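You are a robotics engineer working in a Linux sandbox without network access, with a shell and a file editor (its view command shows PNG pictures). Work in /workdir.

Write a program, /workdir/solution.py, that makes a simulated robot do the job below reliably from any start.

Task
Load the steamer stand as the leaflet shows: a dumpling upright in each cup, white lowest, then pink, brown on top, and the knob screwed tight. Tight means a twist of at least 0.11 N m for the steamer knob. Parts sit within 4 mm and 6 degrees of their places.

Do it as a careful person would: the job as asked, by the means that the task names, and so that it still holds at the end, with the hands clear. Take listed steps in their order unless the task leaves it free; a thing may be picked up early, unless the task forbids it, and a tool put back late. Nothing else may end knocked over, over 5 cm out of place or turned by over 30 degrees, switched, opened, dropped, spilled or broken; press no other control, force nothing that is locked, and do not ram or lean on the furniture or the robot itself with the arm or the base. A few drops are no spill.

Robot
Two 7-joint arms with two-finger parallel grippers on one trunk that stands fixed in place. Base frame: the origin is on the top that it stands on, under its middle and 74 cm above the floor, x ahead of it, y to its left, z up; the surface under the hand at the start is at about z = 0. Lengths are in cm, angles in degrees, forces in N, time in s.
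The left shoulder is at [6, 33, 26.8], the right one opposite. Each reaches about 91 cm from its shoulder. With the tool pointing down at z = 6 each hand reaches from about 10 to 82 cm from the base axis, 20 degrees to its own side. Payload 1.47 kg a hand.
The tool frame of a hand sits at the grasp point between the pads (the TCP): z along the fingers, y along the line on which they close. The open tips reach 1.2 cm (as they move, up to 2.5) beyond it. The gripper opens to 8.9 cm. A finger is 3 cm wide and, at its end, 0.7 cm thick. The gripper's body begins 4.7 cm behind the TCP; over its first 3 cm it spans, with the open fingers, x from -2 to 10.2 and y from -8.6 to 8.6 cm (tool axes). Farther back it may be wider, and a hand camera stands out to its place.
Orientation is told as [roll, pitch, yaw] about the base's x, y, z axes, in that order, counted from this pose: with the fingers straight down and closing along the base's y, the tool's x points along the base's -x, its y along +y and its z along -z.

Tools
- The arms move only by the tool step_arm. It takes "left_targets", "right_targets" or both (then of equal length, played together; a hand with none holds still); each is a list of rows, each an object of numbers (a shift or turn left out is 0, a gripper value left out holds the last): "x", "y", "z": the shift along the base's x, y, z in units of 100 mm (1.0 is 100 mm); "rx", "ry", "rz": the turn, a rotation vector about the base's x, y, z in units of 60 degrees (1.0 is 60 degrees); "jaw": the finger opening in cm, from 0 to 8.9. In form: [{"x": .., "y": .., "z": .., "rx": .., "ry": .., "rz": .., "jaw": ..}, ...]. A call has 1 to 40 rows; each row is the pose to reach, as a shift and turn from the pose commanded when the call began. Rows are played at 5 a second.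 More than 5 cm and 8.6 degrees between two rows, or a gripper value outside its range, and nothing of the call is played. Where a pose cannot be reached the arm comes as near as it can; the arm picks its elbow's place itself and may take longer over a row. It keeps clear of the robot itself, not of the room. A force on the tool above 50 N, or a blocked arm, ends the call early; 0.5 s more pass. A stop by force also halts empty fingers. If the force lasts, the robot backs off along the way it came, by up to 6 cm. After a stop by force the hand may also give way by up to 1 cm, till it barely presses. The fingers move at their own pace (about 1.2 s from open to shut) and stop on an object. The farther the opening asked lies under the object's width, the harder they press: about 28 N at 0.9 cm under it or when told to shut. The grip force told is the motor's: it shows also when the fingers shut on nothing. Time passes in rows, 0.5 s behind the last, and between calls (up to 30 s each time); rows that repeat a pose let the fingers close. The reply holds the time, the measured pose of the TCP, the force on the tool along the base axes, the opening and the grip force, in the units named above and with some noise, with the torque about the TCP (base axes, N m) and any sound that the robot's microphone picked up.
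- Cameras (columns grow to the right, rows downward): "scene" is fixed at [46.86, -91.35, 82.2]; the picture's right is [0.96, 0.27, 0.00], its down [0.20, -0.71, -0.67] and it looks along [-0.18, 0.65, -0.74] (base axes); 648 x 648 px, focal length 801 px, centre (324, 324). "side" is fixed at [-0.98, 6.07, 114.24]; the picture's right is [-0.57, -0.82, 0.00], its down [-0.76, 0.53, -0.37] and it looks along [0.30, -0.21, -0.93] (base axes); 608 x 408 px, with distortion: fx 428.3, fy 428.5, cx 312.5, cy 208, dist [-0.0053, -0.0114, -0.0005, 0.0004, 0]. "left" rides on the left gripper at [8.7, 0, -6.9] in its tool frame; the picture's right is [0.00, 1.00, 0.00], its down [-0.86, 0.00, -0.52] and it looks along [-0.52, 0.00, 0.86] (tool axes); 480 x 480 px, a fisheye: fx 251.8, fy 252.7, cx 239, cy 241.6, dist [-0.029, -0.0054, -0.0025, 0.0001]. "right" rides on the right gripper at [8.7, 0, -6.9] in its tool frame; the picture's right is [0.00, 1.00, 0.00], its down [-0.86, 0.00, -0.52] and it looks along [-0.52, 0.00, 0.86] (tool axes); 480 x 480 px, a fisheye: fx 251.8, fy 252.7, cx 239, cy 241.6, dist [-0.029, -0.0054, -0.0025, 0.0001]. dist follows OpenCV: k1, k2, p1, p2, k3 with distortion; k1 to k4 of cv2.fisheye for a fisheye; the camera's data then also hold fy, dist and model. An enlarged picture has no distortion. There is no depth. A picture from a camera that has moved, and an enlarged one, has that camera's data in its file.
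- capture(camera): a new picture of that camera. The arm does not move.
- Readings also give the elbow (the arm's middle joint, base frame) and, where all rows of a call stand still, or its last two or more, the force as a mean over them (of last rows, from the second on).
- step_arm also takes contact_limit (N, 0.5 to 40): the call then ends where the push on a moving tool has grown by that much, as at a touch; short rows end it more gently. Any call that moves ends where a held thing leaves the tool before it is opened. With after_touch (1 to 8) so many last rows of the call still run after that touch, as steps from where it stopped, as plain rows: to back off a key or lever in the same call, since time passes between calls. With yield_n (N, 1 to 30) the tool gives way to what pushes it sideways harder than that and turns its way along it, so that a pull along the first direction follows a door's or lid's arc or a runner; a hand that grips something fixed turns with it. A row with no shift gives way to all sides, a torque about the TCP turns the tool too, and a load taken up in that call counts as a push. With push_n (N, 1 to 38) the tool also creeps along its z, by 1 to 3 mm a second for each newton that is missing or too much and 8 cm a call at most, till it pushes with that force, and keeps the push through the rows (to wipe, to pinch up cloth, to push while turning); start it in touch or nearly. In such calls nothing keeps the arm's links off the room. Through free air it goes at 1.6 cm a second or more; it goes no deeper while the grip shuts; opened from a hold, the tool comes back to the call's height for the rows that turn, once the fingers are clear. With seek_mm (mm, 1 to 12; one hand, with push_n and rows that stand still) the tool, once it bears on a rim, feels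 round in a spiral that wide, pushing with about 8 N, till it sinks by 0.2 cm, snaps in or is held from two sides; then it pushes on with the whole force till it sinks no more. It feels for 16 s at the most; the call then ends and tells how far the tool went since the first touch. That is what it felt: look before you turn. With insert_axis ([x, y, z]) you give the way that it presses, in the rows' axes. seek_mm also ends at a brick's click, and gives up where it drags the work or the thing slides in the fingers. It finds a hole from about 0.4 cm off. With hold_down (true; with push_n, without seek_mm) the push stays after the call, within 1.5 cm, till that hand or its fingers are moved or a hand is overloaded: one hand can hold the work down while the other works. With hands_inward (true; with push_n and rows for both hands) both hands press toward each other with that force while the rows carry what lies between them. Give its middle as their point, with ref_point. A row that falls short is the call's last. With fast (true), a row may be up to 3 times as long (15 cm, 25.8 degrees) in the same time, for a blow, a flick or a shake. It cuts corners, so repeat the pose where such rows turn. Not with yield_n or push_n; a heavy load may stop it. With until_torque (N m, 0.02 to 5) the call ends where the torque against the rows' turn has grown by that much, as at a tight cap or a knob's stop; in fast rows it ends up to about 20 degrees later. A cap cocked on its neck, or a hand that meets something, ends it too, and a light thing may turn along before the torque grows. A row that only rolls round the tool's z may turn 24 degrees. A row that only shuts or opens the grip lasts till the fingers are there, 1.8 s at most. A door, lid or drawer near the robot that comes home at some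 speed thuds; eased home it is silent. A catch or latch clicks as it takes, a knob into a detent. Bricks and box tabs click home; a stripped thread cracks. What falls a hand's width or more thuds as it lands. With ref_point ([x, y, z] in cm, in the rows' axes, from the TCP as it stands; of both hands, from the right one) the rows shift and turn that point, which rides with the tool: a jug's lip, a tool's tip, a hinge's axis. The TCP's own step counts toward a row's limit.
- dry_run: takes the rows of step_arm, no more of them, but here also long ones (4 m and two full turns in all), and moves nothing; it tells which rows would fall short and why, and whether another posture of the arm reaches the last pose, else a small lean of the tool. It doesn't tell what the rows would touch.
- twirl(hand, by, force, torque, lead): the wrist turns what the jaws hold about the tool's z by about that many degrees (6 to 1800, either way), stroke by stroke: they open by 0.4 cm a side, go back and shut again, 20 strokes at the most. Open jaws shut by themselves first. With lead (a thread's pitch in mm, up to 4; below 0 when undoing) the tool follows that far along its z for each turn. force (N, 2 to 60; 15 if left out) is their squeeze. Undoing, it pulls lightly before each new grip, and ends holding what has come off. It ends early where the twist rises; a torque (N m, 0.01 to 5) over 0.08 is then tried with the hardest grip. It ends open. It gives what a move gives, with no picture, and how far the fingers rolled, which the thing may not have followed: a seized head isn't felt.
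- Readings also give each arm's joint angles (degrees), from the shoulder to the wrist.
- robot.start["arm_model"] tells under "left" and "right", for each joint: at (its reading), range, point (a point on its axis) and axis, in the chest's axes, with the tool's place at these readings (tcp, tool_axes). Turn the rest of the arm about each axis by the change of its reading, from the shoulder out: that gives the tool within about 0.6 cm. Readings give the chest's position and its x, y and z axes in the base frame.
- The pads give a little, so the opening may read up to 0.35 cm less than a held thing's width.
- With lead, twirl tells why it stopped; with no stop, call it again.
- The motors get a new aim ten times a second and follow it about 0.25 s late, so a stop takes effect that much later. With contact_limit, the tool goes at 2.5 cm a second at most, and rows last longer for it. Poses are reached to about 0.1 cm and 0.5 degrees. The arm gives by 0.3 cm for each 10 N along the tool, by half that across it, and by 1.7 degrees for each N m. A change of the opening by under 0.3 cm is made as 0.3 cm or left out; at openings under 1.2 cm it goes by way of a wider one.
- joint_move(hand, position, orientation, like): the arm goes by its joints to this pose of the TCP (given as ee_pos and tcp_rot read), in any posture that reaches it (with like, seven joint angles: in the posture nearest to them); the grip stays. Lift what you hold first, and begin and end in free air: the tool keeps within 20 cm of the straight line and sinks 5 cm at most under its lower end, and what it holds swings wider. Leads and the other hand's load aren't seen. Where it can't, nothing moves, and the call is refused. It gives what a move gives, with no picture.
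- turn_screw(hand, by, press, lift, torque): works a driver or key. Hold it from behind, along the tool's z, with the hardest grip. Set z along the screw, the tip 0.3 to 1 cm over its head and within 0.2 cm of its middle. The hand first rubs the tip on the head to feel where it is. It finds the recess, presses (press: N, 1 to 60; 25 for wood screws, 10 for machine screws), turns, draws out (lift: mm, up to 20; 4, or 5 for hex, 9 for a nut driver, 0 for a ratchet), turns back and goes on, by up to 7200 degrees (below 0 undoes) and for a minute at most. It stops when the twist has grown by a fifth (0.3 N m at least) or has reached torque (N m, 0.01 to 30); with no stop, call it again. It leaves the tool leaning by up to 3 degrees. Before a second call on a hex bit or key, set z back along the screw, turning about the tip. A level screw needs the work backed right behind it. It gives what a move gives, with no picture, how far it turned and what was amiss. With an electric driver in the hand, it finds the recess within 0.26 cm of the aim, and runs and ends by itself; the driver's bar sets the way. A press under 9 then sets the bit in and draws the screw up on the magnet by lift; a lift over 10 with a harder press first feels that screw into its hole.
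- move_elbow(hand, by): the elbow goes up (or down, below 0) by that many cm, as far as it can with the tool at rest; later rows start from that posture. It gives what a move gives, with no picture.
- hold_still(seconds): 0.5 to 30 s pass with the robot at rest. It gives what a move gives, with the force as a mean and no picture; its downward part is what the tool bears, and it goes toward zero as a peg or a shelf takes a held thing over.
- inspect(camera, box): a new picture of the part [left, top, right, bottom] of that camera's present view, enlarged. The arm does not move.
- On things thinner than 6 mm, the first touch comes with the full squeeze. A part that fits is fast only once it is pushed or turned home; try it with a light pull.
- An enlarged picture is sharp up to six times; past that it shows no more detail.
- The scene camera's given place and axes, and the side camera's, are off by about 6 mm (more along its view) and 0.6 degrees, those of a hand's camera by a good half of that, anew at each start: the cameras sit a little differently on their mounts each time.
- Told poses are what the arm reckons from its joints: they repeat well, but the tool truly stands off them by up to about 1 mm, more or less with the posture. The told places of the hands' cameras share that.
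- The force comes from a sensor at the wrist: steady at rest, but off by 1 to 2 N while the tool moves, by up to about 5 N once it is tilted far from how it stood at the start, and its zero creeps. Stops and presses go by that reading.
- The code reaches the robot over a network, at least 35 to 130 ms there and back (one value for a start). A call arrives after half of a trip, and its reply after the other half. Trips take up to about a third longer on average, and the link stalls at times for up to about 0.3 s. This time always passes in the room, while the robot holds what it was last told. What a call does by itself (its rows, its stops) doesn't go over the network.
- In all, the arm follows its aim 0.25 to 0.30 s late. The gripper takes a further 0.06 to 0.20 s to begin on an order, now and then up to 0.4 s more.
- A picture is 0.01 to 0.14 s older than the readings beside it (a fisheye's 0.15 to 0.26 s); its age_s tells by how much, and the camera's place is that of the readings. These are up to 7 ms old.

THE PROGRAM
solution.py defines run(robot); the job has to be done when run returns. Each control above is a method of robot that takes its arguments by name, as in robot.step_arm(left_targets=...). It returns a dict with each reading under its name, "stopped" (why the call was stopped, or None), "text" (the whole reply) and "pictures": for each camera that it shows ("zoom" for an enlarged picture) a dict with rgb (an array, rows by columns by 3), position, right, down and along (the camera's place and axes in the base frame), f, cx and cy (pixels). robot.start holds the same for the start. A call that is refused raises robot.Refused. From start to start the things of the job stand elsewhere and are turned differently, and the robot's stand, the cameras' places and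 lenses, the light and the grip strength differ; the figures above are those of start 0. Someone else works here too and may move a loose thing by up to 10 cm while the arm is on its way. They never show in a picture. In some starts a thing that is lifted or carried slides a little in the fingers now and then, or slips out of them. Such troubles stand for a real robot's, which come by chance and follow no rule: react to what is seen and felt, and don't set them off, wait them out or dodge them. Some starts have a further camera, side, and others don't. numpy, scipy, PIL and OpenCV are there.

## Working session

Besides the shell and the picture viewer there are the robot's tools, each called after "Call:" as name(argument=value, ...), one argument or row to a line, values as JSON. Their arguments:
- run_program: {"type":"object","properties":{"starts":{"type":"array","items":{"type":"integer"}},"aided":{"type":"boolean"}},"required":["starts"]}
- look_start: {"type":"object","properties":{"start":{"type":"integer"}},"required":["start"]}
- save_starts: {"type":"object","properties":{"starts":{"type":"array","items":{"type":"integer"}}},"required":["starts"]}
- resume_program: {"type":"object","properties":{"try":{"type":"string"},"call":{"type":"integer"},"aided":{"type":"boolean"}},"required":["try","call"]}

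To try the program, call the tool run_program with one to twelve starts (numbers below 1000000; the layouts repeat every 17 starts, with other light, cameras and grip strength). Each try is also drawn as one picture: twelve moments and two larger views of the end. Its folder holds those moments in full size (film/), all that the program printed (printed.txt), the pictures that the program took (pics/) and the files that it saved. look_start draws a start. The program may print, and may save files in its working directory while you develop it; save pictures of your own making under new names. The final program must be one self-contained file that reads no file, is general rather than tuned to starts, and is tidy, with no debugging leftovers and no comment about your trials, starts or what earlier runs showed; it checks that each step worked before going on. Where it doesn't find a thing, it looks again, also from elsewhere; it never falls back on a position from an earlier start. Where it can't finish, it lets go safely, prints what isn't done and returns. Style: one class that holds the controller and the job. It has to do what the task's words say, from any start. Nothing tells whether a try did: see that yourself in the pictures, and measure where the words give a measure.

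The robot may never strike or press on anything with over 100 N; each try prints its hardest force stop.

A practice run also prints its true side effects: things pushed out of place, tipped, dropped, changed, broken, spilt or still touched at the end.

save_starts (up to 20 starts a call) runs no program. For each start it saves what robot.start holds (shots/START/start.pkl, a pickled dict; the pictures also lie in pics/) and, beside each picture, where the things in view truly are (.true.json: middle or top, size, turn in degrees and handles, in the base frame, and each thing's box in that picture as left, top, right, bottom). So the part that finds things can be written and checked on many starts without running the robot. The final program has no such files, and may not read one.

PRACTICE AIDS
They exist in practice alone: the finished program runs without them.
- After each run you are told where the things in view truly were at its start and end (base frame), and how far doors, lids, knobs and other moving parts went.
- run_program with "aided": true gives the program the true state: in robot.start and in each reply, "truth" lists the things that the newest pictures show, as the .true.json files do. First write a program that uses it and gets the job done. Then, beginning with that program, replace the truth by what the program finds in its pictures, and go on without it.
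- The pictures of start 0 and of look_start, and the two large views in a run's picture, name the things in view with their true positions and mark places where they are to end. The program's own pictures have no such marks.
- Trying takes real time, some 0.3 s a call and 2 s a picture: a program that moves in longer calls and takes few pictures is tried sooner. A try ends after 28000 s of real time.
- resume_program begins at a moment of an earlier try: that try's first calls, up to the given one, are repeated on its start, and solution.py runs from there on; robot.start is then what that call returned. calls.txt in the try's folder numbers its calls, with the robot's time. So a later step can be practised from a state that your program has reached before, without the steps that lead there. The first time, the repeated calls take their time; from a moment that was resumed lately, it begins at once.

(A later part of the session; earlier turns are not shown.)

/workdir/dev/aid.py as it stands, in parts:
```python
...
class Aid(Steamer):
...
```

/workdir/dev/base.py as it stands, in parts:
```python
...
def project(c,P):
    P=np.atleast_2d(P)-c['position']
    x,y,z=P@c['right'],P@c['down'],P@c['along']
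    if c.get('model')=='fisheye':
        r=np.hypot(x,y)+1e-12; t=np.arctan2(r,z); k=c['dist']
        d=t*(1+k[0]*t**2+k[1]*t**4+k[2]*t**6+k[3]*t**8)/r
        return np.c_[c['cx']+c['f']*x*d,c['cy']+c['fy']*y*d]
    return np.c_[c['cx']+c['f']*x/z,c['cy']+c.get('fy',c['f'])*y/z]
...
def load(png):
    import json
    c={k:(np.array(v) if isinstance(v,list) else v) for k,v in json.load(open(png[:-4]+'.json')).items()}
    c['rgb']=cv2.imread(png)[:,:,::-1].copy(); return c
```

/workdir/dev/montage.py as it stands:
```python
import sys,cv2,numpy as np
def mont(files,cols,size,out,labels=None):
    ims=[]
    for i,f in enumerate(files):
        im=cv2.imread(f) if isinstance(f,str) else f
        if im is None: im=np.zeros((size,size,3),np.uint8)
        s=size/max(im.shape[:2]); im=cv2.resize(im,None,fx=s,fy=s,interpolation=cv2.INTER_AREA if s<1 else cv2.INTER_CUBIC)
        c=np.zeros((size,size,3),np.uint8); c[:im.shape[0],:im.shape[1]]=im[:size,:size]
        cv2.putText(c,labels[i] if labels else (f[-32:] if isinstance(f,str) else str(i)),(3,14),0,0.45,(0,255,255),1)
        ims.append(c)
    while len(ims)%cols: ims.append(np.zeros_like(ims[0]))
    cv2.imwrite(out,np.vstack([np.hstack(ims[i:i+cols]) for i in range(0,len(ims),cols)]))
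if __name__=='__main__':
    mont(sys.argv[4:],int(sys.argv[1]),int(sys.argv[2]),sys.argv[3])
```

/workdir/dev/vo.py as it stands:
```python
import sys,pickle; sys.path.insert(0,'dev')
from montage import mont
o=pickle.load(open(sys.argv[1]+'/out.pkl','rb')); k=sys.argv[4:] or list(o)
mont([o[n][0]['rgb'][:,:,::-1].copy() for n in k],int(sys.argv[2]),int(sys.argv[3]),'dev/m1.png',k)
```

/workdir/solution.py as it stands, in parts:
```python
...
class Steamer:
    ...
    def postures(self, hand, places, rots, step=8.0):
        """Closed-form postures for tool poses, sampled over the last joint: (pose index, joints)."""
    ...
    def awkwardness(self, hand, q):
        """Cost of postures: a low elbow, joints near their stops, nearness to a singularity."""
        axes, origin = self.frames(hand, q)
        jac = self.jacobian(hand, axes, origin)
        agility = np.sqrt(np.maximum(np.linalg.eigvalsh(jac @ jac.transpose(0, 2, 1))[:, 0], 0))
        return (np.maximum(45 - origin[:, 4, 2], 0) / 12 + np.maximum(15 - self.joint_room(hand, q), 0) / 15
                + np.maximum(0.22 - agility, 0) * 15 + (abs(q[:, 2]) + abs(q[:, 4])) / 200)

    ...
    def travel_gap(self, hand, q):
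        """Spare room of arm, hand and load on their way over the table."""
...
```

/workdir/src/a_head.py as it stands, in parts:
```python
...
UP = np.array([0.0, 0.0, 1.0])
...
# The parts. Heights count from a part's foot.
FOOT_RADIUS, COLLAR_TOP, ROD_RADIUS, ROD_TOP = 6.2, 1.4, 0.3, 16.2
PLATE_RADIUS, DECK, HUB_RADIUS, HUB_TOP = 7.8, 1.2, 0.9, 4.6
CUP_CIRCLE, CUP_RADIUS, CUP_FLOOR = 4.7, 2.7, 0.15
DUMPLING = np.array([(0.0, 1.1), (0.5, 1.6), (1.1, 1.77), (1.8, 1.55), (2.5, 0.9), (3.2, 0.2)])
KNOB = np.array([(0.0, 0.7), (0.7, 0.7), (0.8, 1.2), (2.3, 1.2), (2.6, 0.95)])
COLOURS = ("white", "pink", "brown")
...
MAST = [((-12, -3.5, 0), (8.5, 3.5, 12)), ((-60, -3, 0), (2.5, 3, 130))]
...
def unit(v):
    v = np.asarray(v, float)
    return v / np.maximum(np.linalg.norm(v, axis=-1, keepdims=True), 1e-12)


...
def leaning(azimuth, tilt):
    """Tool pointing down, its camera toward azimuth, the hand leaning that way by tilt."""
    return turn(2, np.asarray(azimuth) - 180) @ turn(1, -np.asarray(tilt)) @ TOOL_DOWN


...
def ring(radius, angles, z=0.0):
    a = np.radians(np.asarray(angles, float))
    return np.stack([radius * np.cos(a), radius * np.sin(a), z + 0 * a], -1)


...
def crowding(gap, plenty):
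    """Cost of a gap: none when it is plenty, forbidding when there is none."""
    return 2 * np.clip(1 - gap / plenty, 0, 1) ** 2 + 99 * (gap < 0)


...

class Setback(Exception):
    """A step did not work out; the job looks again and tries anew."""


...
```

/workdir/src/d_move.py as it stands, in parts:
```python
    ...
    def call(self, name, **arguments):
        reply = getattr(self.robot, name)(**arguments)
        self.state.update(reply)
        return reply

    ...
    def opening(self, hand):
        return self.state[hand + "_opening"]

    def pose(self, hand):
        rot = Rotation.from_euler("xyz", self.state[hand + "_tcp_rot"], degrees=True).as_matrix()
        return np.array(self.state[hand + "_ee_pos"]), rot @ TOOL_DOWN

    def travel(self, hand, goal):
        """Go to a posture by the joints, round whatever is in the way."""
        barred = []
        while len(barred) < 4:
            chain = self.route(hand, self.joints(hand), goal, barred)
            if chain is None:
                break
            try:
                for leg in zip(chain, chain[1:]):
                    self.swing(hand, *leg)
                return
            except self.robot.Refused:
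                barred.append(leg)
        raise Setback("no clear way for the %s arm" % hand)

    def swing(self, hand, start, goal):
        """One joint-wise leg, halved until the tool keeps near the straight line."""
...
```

Call:
run_program(
  starts=[11],
  aided=true,
)

```text
start 11: the program crashed; ended at 69 s after 47 calls; force stops 0; side effects: none; picture: runs/007_start11/film.png
truly, at the start (base frame, cm): steamer stand middle [23.5, -29.2, 8.1], turned -177.0 degrees; steamer plate middle [19.5, -1.2, 2.3], turned 95.0 degrees; white dumpling middle [29.6, -49.0, 2.0], turned -71.0 degrees; white dumpling middle [21.4, -17.7, 1.6], turned -131.0 degrees; white dumpling middle [43.4, -50.8, 2.0], turned -95.0 degrees; white dumpling middle [41.3, -41.8, 1.6], turned -34.0 degrees; steamer plate middle [50.0, 0.9, 2.3], turned -79.0 degrees; pink dumpling middle [29.6, -55.0, 2.0], turned 32.0 degrees; pink dumpling middle [35.4, -32.9, 1.6], turned 96.0 degrees; pink dumpling middle [49.2, -41.9, 1.6], turned 12.0 degrees; pink dumpling middle [10.9, -41.5, 1.6], turned -134.0 degrees; steamer plate middle [42.8, -18.4, 2.3], turned -45.0 degrees; brown dumpling middle [55.1, -57.4, 1.6], turned 76.0 degrees; brown dumpling middle [54.0, -68.7, 1.6], turned -115.0 degrees; brown dumpling middle [7.5, -52.0, 1.6], turned 157.0 degrees; brown dumpling middle [16.9, -59.2, 1.6], turned -141.0 degrees
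truly, at the end (base frame, cm): steamer stand middle [23.4, -29.3, 8.1], turned -177.0 degrees; steamer plate middle [19.5, -1.2, 2.3], turned 95.0 degrees; white dumpling middle [29.6, -49.0, 2.0], turned -71.0 degrees; white dumpling middle [21.4, -17.7, 1.6], turned -131.0 degrees; white dumpling middle [43.4, -50.8, 2.0], turned -95.0 degrees; white dumpling middle [41.3, -41.8, 1.6], turned -34.0 degrees; steamer plate middle [50.0, 0.9, 2.3], turned -79.0 degrees; pink dumpling middle [29.6, -55.0, 2.0], turned 32.0 degrees; pink dumpling middle [35.4, -32.9, 1.6], turned 96.0 degrees; pink dumpling middle [49.2, -41.9, 1.6], turned 12.0 degrees; pink dumpling middle [10.9, -41.5, 1.6], turned -134.0 degrees; steamer plate middle [23.5, -29.3, 3.5], turned -45.0 degrees; brown dumpling middle [55.1, -57.4, 1.6], turned 76.0 degrees; brown dumpling middle [54.0, -68.7, 1.6], turned -115.0 degrees; brown dumpling middle [7.5, -52.0, 1.6], turned 157.0 degrees; brown dumpling middle [16.9, -59.2, 1.6], turned -141.0 degrees
7.3, -140.1] F [0.35, 0.06, -1.06] [0.3, -0.1, -1.0] [0.05, -0.03, -0.04] w 1.81 g 28.5 None
   truth {'name': 'steamer plate', 'centre': [23.4, -29.3, 13.3], 'size': [15.6, 15.6, 4.6], 'yaw': -45.0, 'tilt': 0, 'foot_top_z': [11.0, 15.7]}
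   truth {'name': 'steamer stand', 'centre': [23.5, -29.3, 8.1], 'size': [12.4, 12.4, 16.2], 'yaw': -177.0, 'tilt': 0, 'foot_top_z': [0.0, 16.2]}
z 6.0 t 61.3 [24.13, -28.63, 10.47] [-0.1, -36.9, -140.0] F [-0.06, -0.37, -0.87] [-0.1, -0.4, -0.8] [0.09, -0.06, -0.03] w 1.81 g 27.7 None
   truth {'name': 'steamer plate', 'centre': [23.4, -29.3, 8.3], 'size': [15.6, 15.6, 4.6], 'yaw': -45.0, 'tilt': 1, 'foot_top_z': [5.9, 10.7]}
   truth {'name': 'steamer stand', 'centre': [23.4, -29.3, 8.1], 'size': [12.4, 12.4, 16.2], 'yaw': -177.0, 'tilt': 0, 'foot_top_z': [0.0, 16.2]}
z 1.0 t 64.8 [24.18, -28.65, 5.67] [-0.1, -37.0, -140.0] F [-0.06, -0.37, -0.87] [-0.4, -0.1, 0.8] [0.01, 0.01, -0.03] w 1.81 g 27.6 stopped in row 14 (right hand): the force on the tool changed by as much as was asked; the commanded pose now lies on the row's line, as far along as the tool got
   truth {'name': 'steamer plate', 'centre': [23.5, -29.3, 3.5], 'size': [15.6, 15.6, 4.6], 'yaw': -45.0, 'tilt': 0, 'foot_top_z': [1.1, 5.9]}
   truth {'name': 'steamer stand', 'centre': [23.4, -29.3, 8.1], 'size': [12.4, 12.4, 16.2], 'yaw': -177.0, 'tilt': 0, 'foot_top_z': [0.0, 16.2]}
   truth {'name': 'steamer plate', 'centre': [23.5, -29.3, 3.5], 'size': [15.6, 15.6, 4.6], 'yaw': -45.0, 'tilt': 0, 'foot_top_z': [1.2, 5.8]}
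Traceback (most recent call last):
  File "solution.py", line 546, in run
    s.zoom('right',st['place']+UP*2.6,8.5,'endr')
    ~~~~~~^^^^^^^^^^^^^^^^^^^^^^^^^^^^^^^^^^^^^^^
  File "solution.py", line 500, in zoom
    z=s.call('inspect',camera=cam,box=[int(u[0]-r),int(u[1]-r),int(u[0]+r),int(u[1]+r)])['pictures']['zoom']
      ~~~~~~^^^^^^^^^^^^^^^^^^^^^^^^^^^^^^^^^^^^^^^^^^^^^^^^^^^^^^^^^^^^^^^^^^^^^^^^^^^^
  File "solution.py", line 411, in call
    reply = getattr(self.robot, name)(**arguments)
Refused: -13 is not a number from 0 to 480
```

```bash
cd /workdir; grep -v truth runs/007_start11/printed.txt | cut -c1-220 | grep -v "^{\|cost" | head -16; python3 dev/vo.py runs/007_start11 4 400 dump knob plate stand collar tip phover inhand over leftover z14 end
```

```text
dump t 9.6 [38.35, -32.87, 3.28] [0.1, -40.0, 179.8] F [0.13, -0.09, -0.08] [0.0, -0.3, 0.2] [0.04, -0.02, -0.03] w 8.88 g 0.1 None
knob t 16.6 [29.29, -41.63, 3.25] [-0.3, -40.1, 130.3] F [-0.08, 0.12, -0.02] [-0.3, 0.2, 0.1] [-0.05, -0.02, -0.01] w 8.88 g 0.1 None
plate t 22.5 [30.35, -3.12, 3.31] [0.2, -40.0, 169.9] F [-0.1, 0.21, -0.23] [-0.2, 0.1, 0.1] [-0.01, -0.02, 0.0] w 8.88 g 0.1 None
stand t 28.5 [32.89, -32.64, 3.28] [0.0, -40.0, 160.2] F [-0.09, -0.09, 0.08] [-0.2, 0.0, 0.4] [0.0, -0.05, -0.01] w 8.88 g 0.1 None
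down t 38.1 [43.51, -17.79, 4.48] [0.0, -37.0, -140.0] F [0.07, -0.37, 0.07] [0.0, -0.5, 0.3] [0.08, -0.03, -0.05] w 3.6 g 0.0 None
shut t 40.0 [43.56, -17.69, 4.47] [0.0, -37.0, -140.0] F [-0.16, -0.07, 0.32] [-0.1, 0.0, 0.3] [0.1, -0.01, -0.03] w 1.81 g 28.0 None
lifted t 42.0 [43.35, -17.9, 11.5] [0.0, -37.0, -140.0] F [-0.05, -0.42, -0.88] [0.0, -0.4, -1.0] [0.06, -0.03, -0.05] w 1.81 g 27.9 None
over t 46.7 [24.16, -28.64, 21.42] [0.0, -36.9, -140.0] F [-0.04, -0.11, -1.29] [-0.2, -0.3, -1.1] [0.05, -0.04, -0.02] w 1.81 g 28.0 None
z 15.5 t 52.9 [24.18, -28.63, 20.37] [0.0, -36.9, -140.0] F [-0.04, -0.11, -1.29] [-0.1, -0.3, -1.1] [0.04, -0.03, -0.03] w 1.81 g 28.1 stopped in row 5 (right hand): the force on the tool changed by as much as was asked
z 14.0 t 54.9 [24.13, -28.68, 18.47] [-0.1, -36.8, -140.0] F [0.87, 0.99, -0.9] [0.8, 0.8, -1.2] [0.12, -0.04, -0.03] w 1.81 g 27.9 None
z 11.0 t 57.6 [24.14, -28.67, 15.48] [0.2, -37.3, -140.1] F [0.35, 0.06, -1.06] [0.3, -0.1, -1.0] [0.05, -0.03, -0.04] w 1.81 g 28.5 None
z 6.0 t 61.3 [24.13, -28.63, 10.47] [-0.1, -36.9, -140.0] F [-0.06, -0.37, -0.87] [-0.1, -0.4, -0.8] [0.09, -0.06, -0.03] w 1.81 g 27.7 None
z 1.0 t 64.8 [24.18, -28.65, 5.67] [-0.1, -37.0, -140.0] F [-0.06, -0.37, -0.87] [-0.4, -0.1, 0.8] [0.01, 0.01, -0.03] w 1.81 g 27.6 stopped in row 14 (right hand): the force on the tool changed by as much as was asked; 
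Traceback (most recent call last):
```

View /workdir/dev/m1.png

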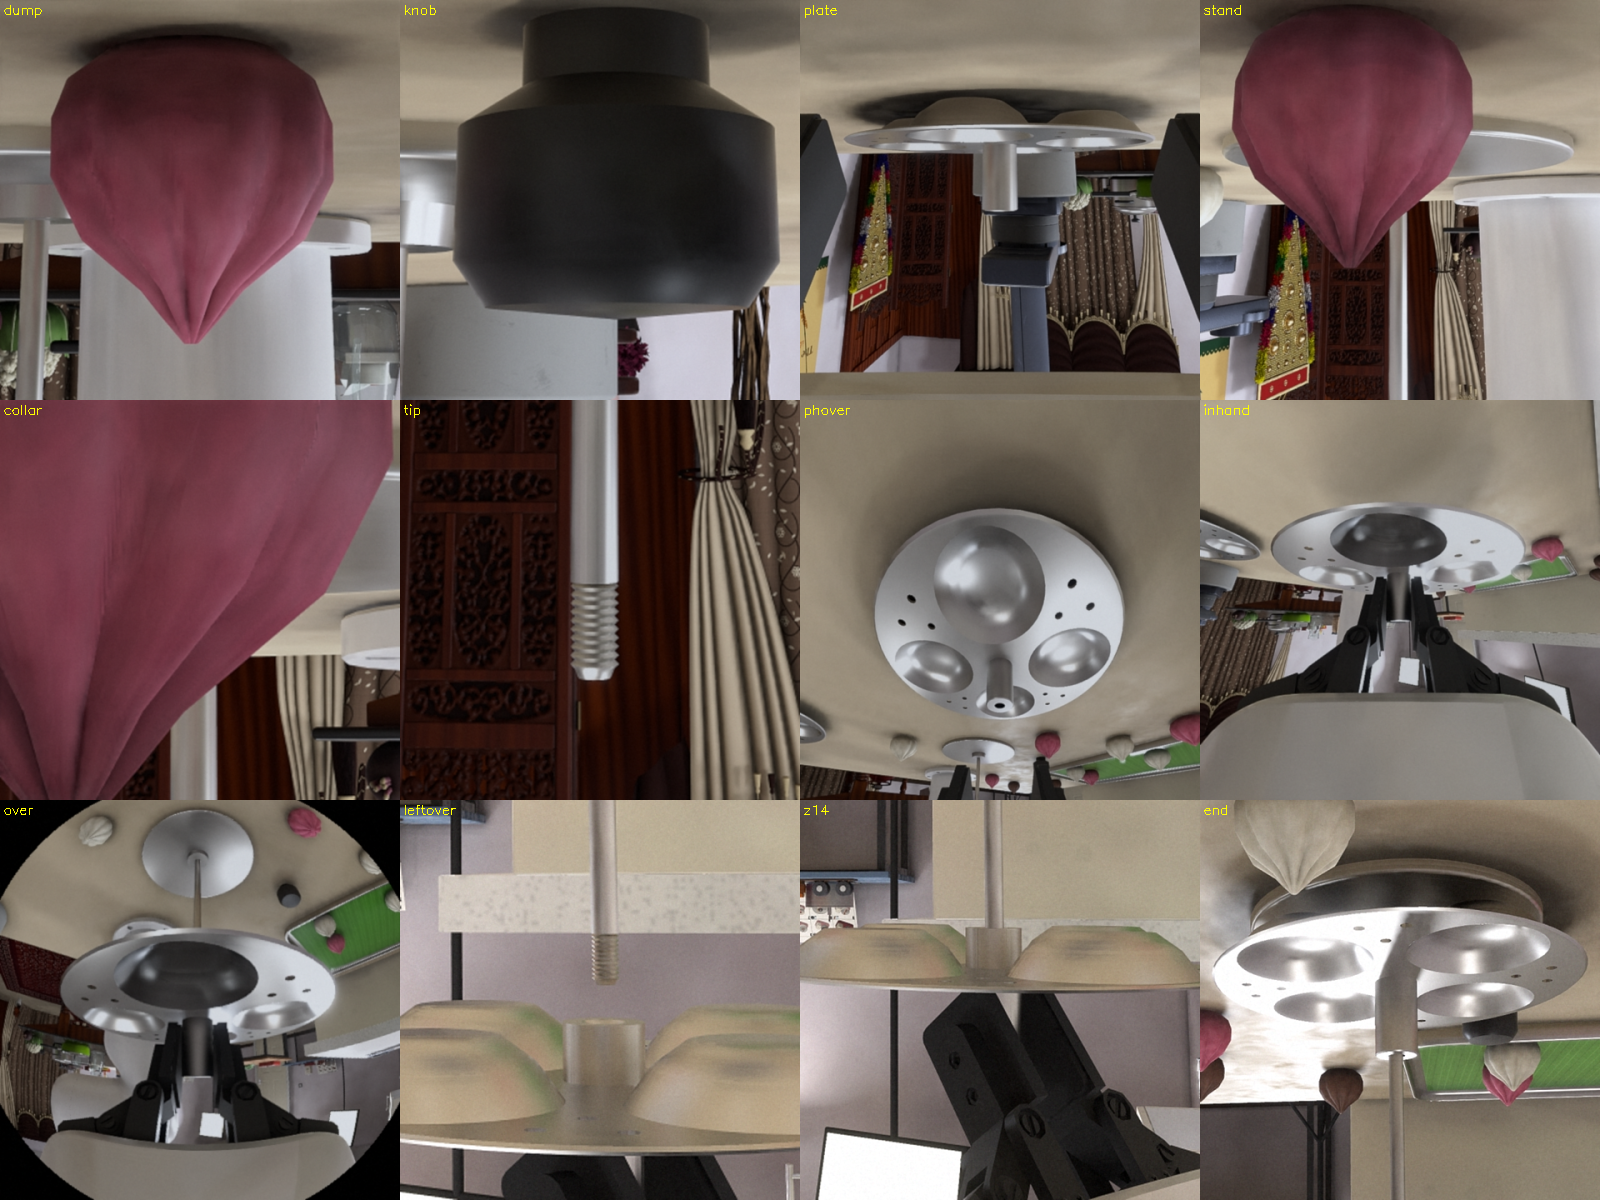

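```bash
cd /workdir; cat > dev/v8.py <<'E'
import sys; sys.path.insert(0,'dev')
from base import *
from montage import mont
o=pickle.load(open('runs/007_start11/out.pkl','rb'))
def side(name,P,r,S,z0):
    c=o[name][0]; v=np.array(P)-c['position']; v[2]=0; v/=np.linalg.norm(v); u=np.cross(v,[0,0,1])
    U,V=np.meshgrid(np.arange(-r*S,r*S)/S,np.arange(-r*S,r*S)/S)
    X=np.array(P)+U.reshape(-1,1)*u+(z0-V.reshape(-1,1))*[0,0,1]
    uv=project(c,X).astype(np.float32).reshape(*U.shape,2)
    im=cv2.remap((255*(c['rgb'][:,:,::-1]/255.)**.6).astype(np.uint8),uv[...,0],uv[...,1],cv2.INTER_CUBIC); g=im.copy()
    for k in range(0,im.shape[0],S//2):
        col=(0,0,255) if k==im.shape[1]//2 else (255,100,0)
        cv2.line(g,(k,0),(k,im.shape[0]),col,1); cv2.line(g,(0,k),(im.shape[1],k),col,1)
    print(name,c['position'])
    return cv2.addWeighted(im,.7,g,.3,0)
mont([side('dump',[35.4,-32.9,0],2,140,1.5),side('knob',[27.5,-41.0,0],2,140,1.5),side('leftover',[23.5,-29.2,0],2,140,17)],3,560,'dev/m1.png')
E
python3 dev/v8.py
```

```text
dump [ 49.34 -32.9    3.06]
knob [ 36.39 -50.     3.02]
leftover [25.72  4.73 13.79]
```

View /workdir/dev/m1.png

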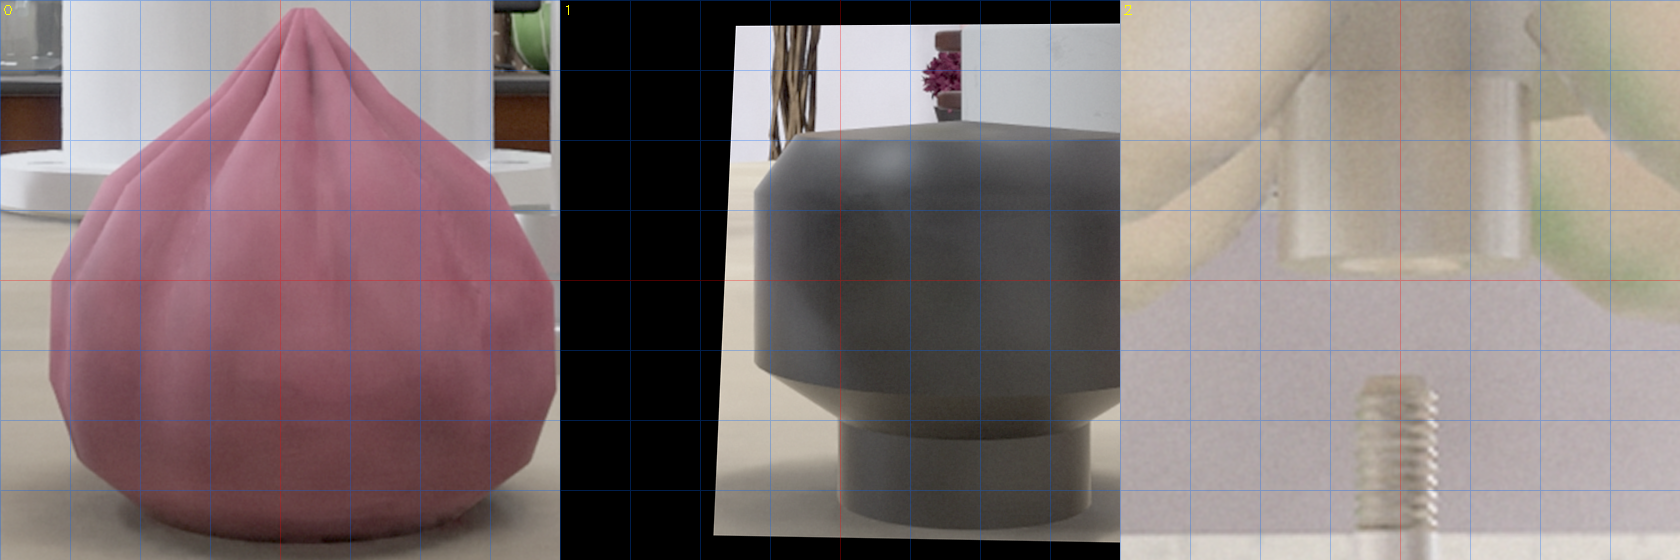

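```bash
cd /workdir; python3 - <<'E'
p='/workdir/src/a_head.py'; s=open(p).read()
s=s.replace("6.2, 1.4, 0.3, 16.2","6.2, 1.2, 0.3, 16.2")
s=s.replace("[(0.0, 1.1), (0.5, 1.6), (1.1, 1.77), (1.8, 1.55), (2.5, 0.9), (3.2, 0.2)]","[(0.0, 1.13), (0.33, 1.56), (0.85, 1.74), (1.55, 1.73), (2.3, 1.32), (2.93, 0.58), (3.5, 0.08)]")
s=s.replace("[(0.0, 0.7), (0.7, 0.7), (0.8, 1.2), (2.3, 1.2), (2.6, 0.95)]","[(0.0, 0.9), (0.55, 0.9), (0.97, 1.5), (2.2, 1.5), (2.6, 1.2)]")
s=s.replace('''class Setback(''','''def project(view, points):
    """Pixels of base-frame points in a view."""
    x, y, z = np.moveaxis((points - view["place"]) @ view["axes"].T, -1, 0)
    if view["fisheye"] is None:
        scale = 1 / np.maximum(z, 1e-3)
    else:
        off = np.hypot(x, y) + 1e-9
        angle = np.arctan2(off, z)
        scale = angle * np.polyval([*view["fisheye"][::-1], 1], np.minimum(angle, 1.4) ** 2) / off
    return np.stack([x * scale, y * scale], -1) * view["focal"] + view["centre"]


def sight_lines(view, pixels):
    """Unit directions, in the base frame, of pixels of an enlarged picture."""
    flat = (pixels - view["centre"]) / view["focal"]
    return unit(np.concatenate([flat, np.ones_like(flat[..., :1])], -1) @ view["axes"])


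def sample(image, pixels):
    """Image values at a 2-D array of pixels."""
    return cv2.remap(image, pixels.astype(np.float32), None, cv2.INTER_LINEAR, borderMode=cv2.BORDER_REPLICATE)


class Setback(''',1)
open(p,'w').write(s)
E
cat > src/e_look.py <<'E'
    # ------------------------------------------------------------------ pictures

    def as_view(self, picture):
        """A picture of the working hand's camera with its corrected pose."""
        told = np.array([picture["right"], picture["down"], picture["along"]])
        view = dict(told=(np.array(picture["position"]), Rotation.from_matrix(told).as_matrix()),
                    focal=np.array([picture["f"], picture.get("fy", picture["f"])]),
                    centre=np.array([picture["cx"], picture["cy"]]), fisheye=picture.get("dist"),
                    rgb=picture["rgb"], tool=self.pose(self.hand), opening=self.opening(self.hand),
                    joints={hand: self.joints(hand) for hand in self.arm})
        return self.corrected(view, self.mount)

    @staticmethod
    def corrected(view, mount):
        """The view with its told pose shifted and turned by mount, in the camera's axes."""
        place, axes = view["told"]
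        return dict(view, place=place + mount[:3] @ axes,
                    axes=Rotation.from_rotvec(mount[3:], degrees=True).as_matrix() @ axes)

    def camera_at(self, place, rot):
        """The wide view that the working hand's camera has with the tool at this pose."""
        was, faced = self.wide["tool"]
        told, axes = self.wide["told"]
        carry = rot @ faced.T
        return self.corrected(dict(self.wide, told=(place + carry @ (told - was), axes @ carry.T)), self.mount)

    def capture(self):
        return self.as_view(self.call("capture", camera=self.hand)["pictures"][self.hand])

    def enlarge(self, centre, radius):
        """An enlarged picture of a ball's worth of the scene."""
        view = self.camera_at(*self.pose(self.hand))
        across = np.linalg.svd([centre - view["place"]])[2][1:]
        pixels = project(view, centre + ring(radius, np.arange(0, 360, 30))[:, :2] @ across)
        size = np.array(view["rgb"].shape[1::-1])
        half = np.clip(np.ptp(pixels, axis=0).max() / 2, 20, 150)
        middle = np.clip((pixels.min(0) + pixels.max(0)) / 2, half, size - half)
        box = [int(round(v)) for v in (*(middle - half), *(middle + half))]
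        return self.as_view(self.call("inspect", camera=self.hand, box=box)["pictures"]["zoom"])

    def go_and_look(self, eye, tilt, azimuths=range(0, 360, 15)):
        """Bring the camera to eye with the hand leaning by tilt, in the easiest posture."""
        rots = leaning(np.array(azimuths), tilt)
        was, faced = self.wide["tool"]
        _, q = self.postures(self.hand, eye - rots @ (faced.T @ (self.wide["told"][0] - was)), rots)
        self.travel_to_any(self.hand, q)

    def travel_to_any(self, hand, q):
        if len(q):
            cost = (self.awkwardness(hand, q) + crowding(self.travel_gap(hand, q), 2.0)
                    + np.linalg.norm(q - self.joints(hand), axis=1) / 250)
            for k in np.argsort(cost)[:12:4]:
                if cost[k] < 20 and self.travel(hand, q[k]):
                    return
        raise Setback("the %s arm cannot get there" % hand)

E
python3 - <<'E'
p='/workdir/src/d_move.py'; s=open(p).read()
s=s.replace('''        """Go to a posture by the joints, round whatever is in the way."""''','''        """Go to a posture by the joints, round whatever is in the way; False if there is no way."""''')
s=s.replace('''                return
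            except self.robot.Refused:
                barred.append(leg)
        raise Setback("no clear way for the %s arm" % hand)
''','''                return True
            except self.robot.Refused:
                barred.append(leg)
        return False
''')
open(p,'w').write(s)
E
cat > dev/e6.py <<'E'
def run(robot):
    s=Aid(robot,0); T=s.things; s.things=[]; s.mount=np.zeros(6); s.wide=s.as_view(robot.start['pictures']['right'])
    s.leaflet=(54,-90); s.clutter=17
    s.blocks=MAST+[((73,-300,0),(200,300,200)),((48,-300,44),(200,-63,200))]
    out=dict(truth=robot.start['truth'],survey=[],zooms=[],calib=[],hover=[])
    print(s.travel('left',np.array([-20.,-30,0,120,0,90,0])))
    eyes=[(16,-58),(38,-56),(36,-33),(42,-5),(20,-5)]
    for e in eyes:
        s.go_and_look(np.array([*e,46.]),-20); out['survey'].append(s.capture())
        for t in T:
            if min(eyes,key=lambda k:np.hypot(*(t['place'][:2]-k)))==e and (t['kind'] not in COLOURS or s.rng.random()<.6):
                out['zooms'].append((t,s.enlarge(t['place']+UP*1.4,{'plate':9.5,'stand':8}.get(t['kind'],3.2))))
    pl=min((t for t in T if t['kind']=='plate'),key=lambda t:abs(np.hypot(*(t['place'][:2]-[6,-33]))-36)+max(0,t['place'][0]-40))
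    s.things=T; s.clutter=4.5
    P=pl['place']+UP*16
    i,q=s.postures('right',np.tile(P,(36,1)),leaning(np.arange(0,360,10.),0)); q=q[s.awkwardness('right',q).argmin()]
    if q[6]<0: order=(-120,0,120)
    else: order=(120,0,-120)
    for a in order:
        q[6]=a
        if s.travel('right',q.copy()): s.call('hold_still',seconds=.5); out['calib'].append((pl,s.enlarge(pl['place']+UP*1.2,8.5)))
    for tilt,h,r in((35,14,14),(-20,26,-3)):
        for az in np.degrees(np.arctan2(*(np.array([30,-25])-pl['place'][:2])[::-1]))+np.array([0,60,-60]):
            try: s.go_and_look(pl['place']+ring(r,az,h),tilt,[az])
            except Setback: continue
            s.call('hold_still',seconds=.5); out['calib'].append((pl,s.enlarge(pl['place']+UP*1.2,8.5))); break
    pickle.dump(out,open('survey.pkl','wb'))
    print(len(out['calib']),s.state['t'])
E
cat src/[a-e]_*.py dev/aid.py dev/e6.py > solution.py
```

```text
(no output)
```

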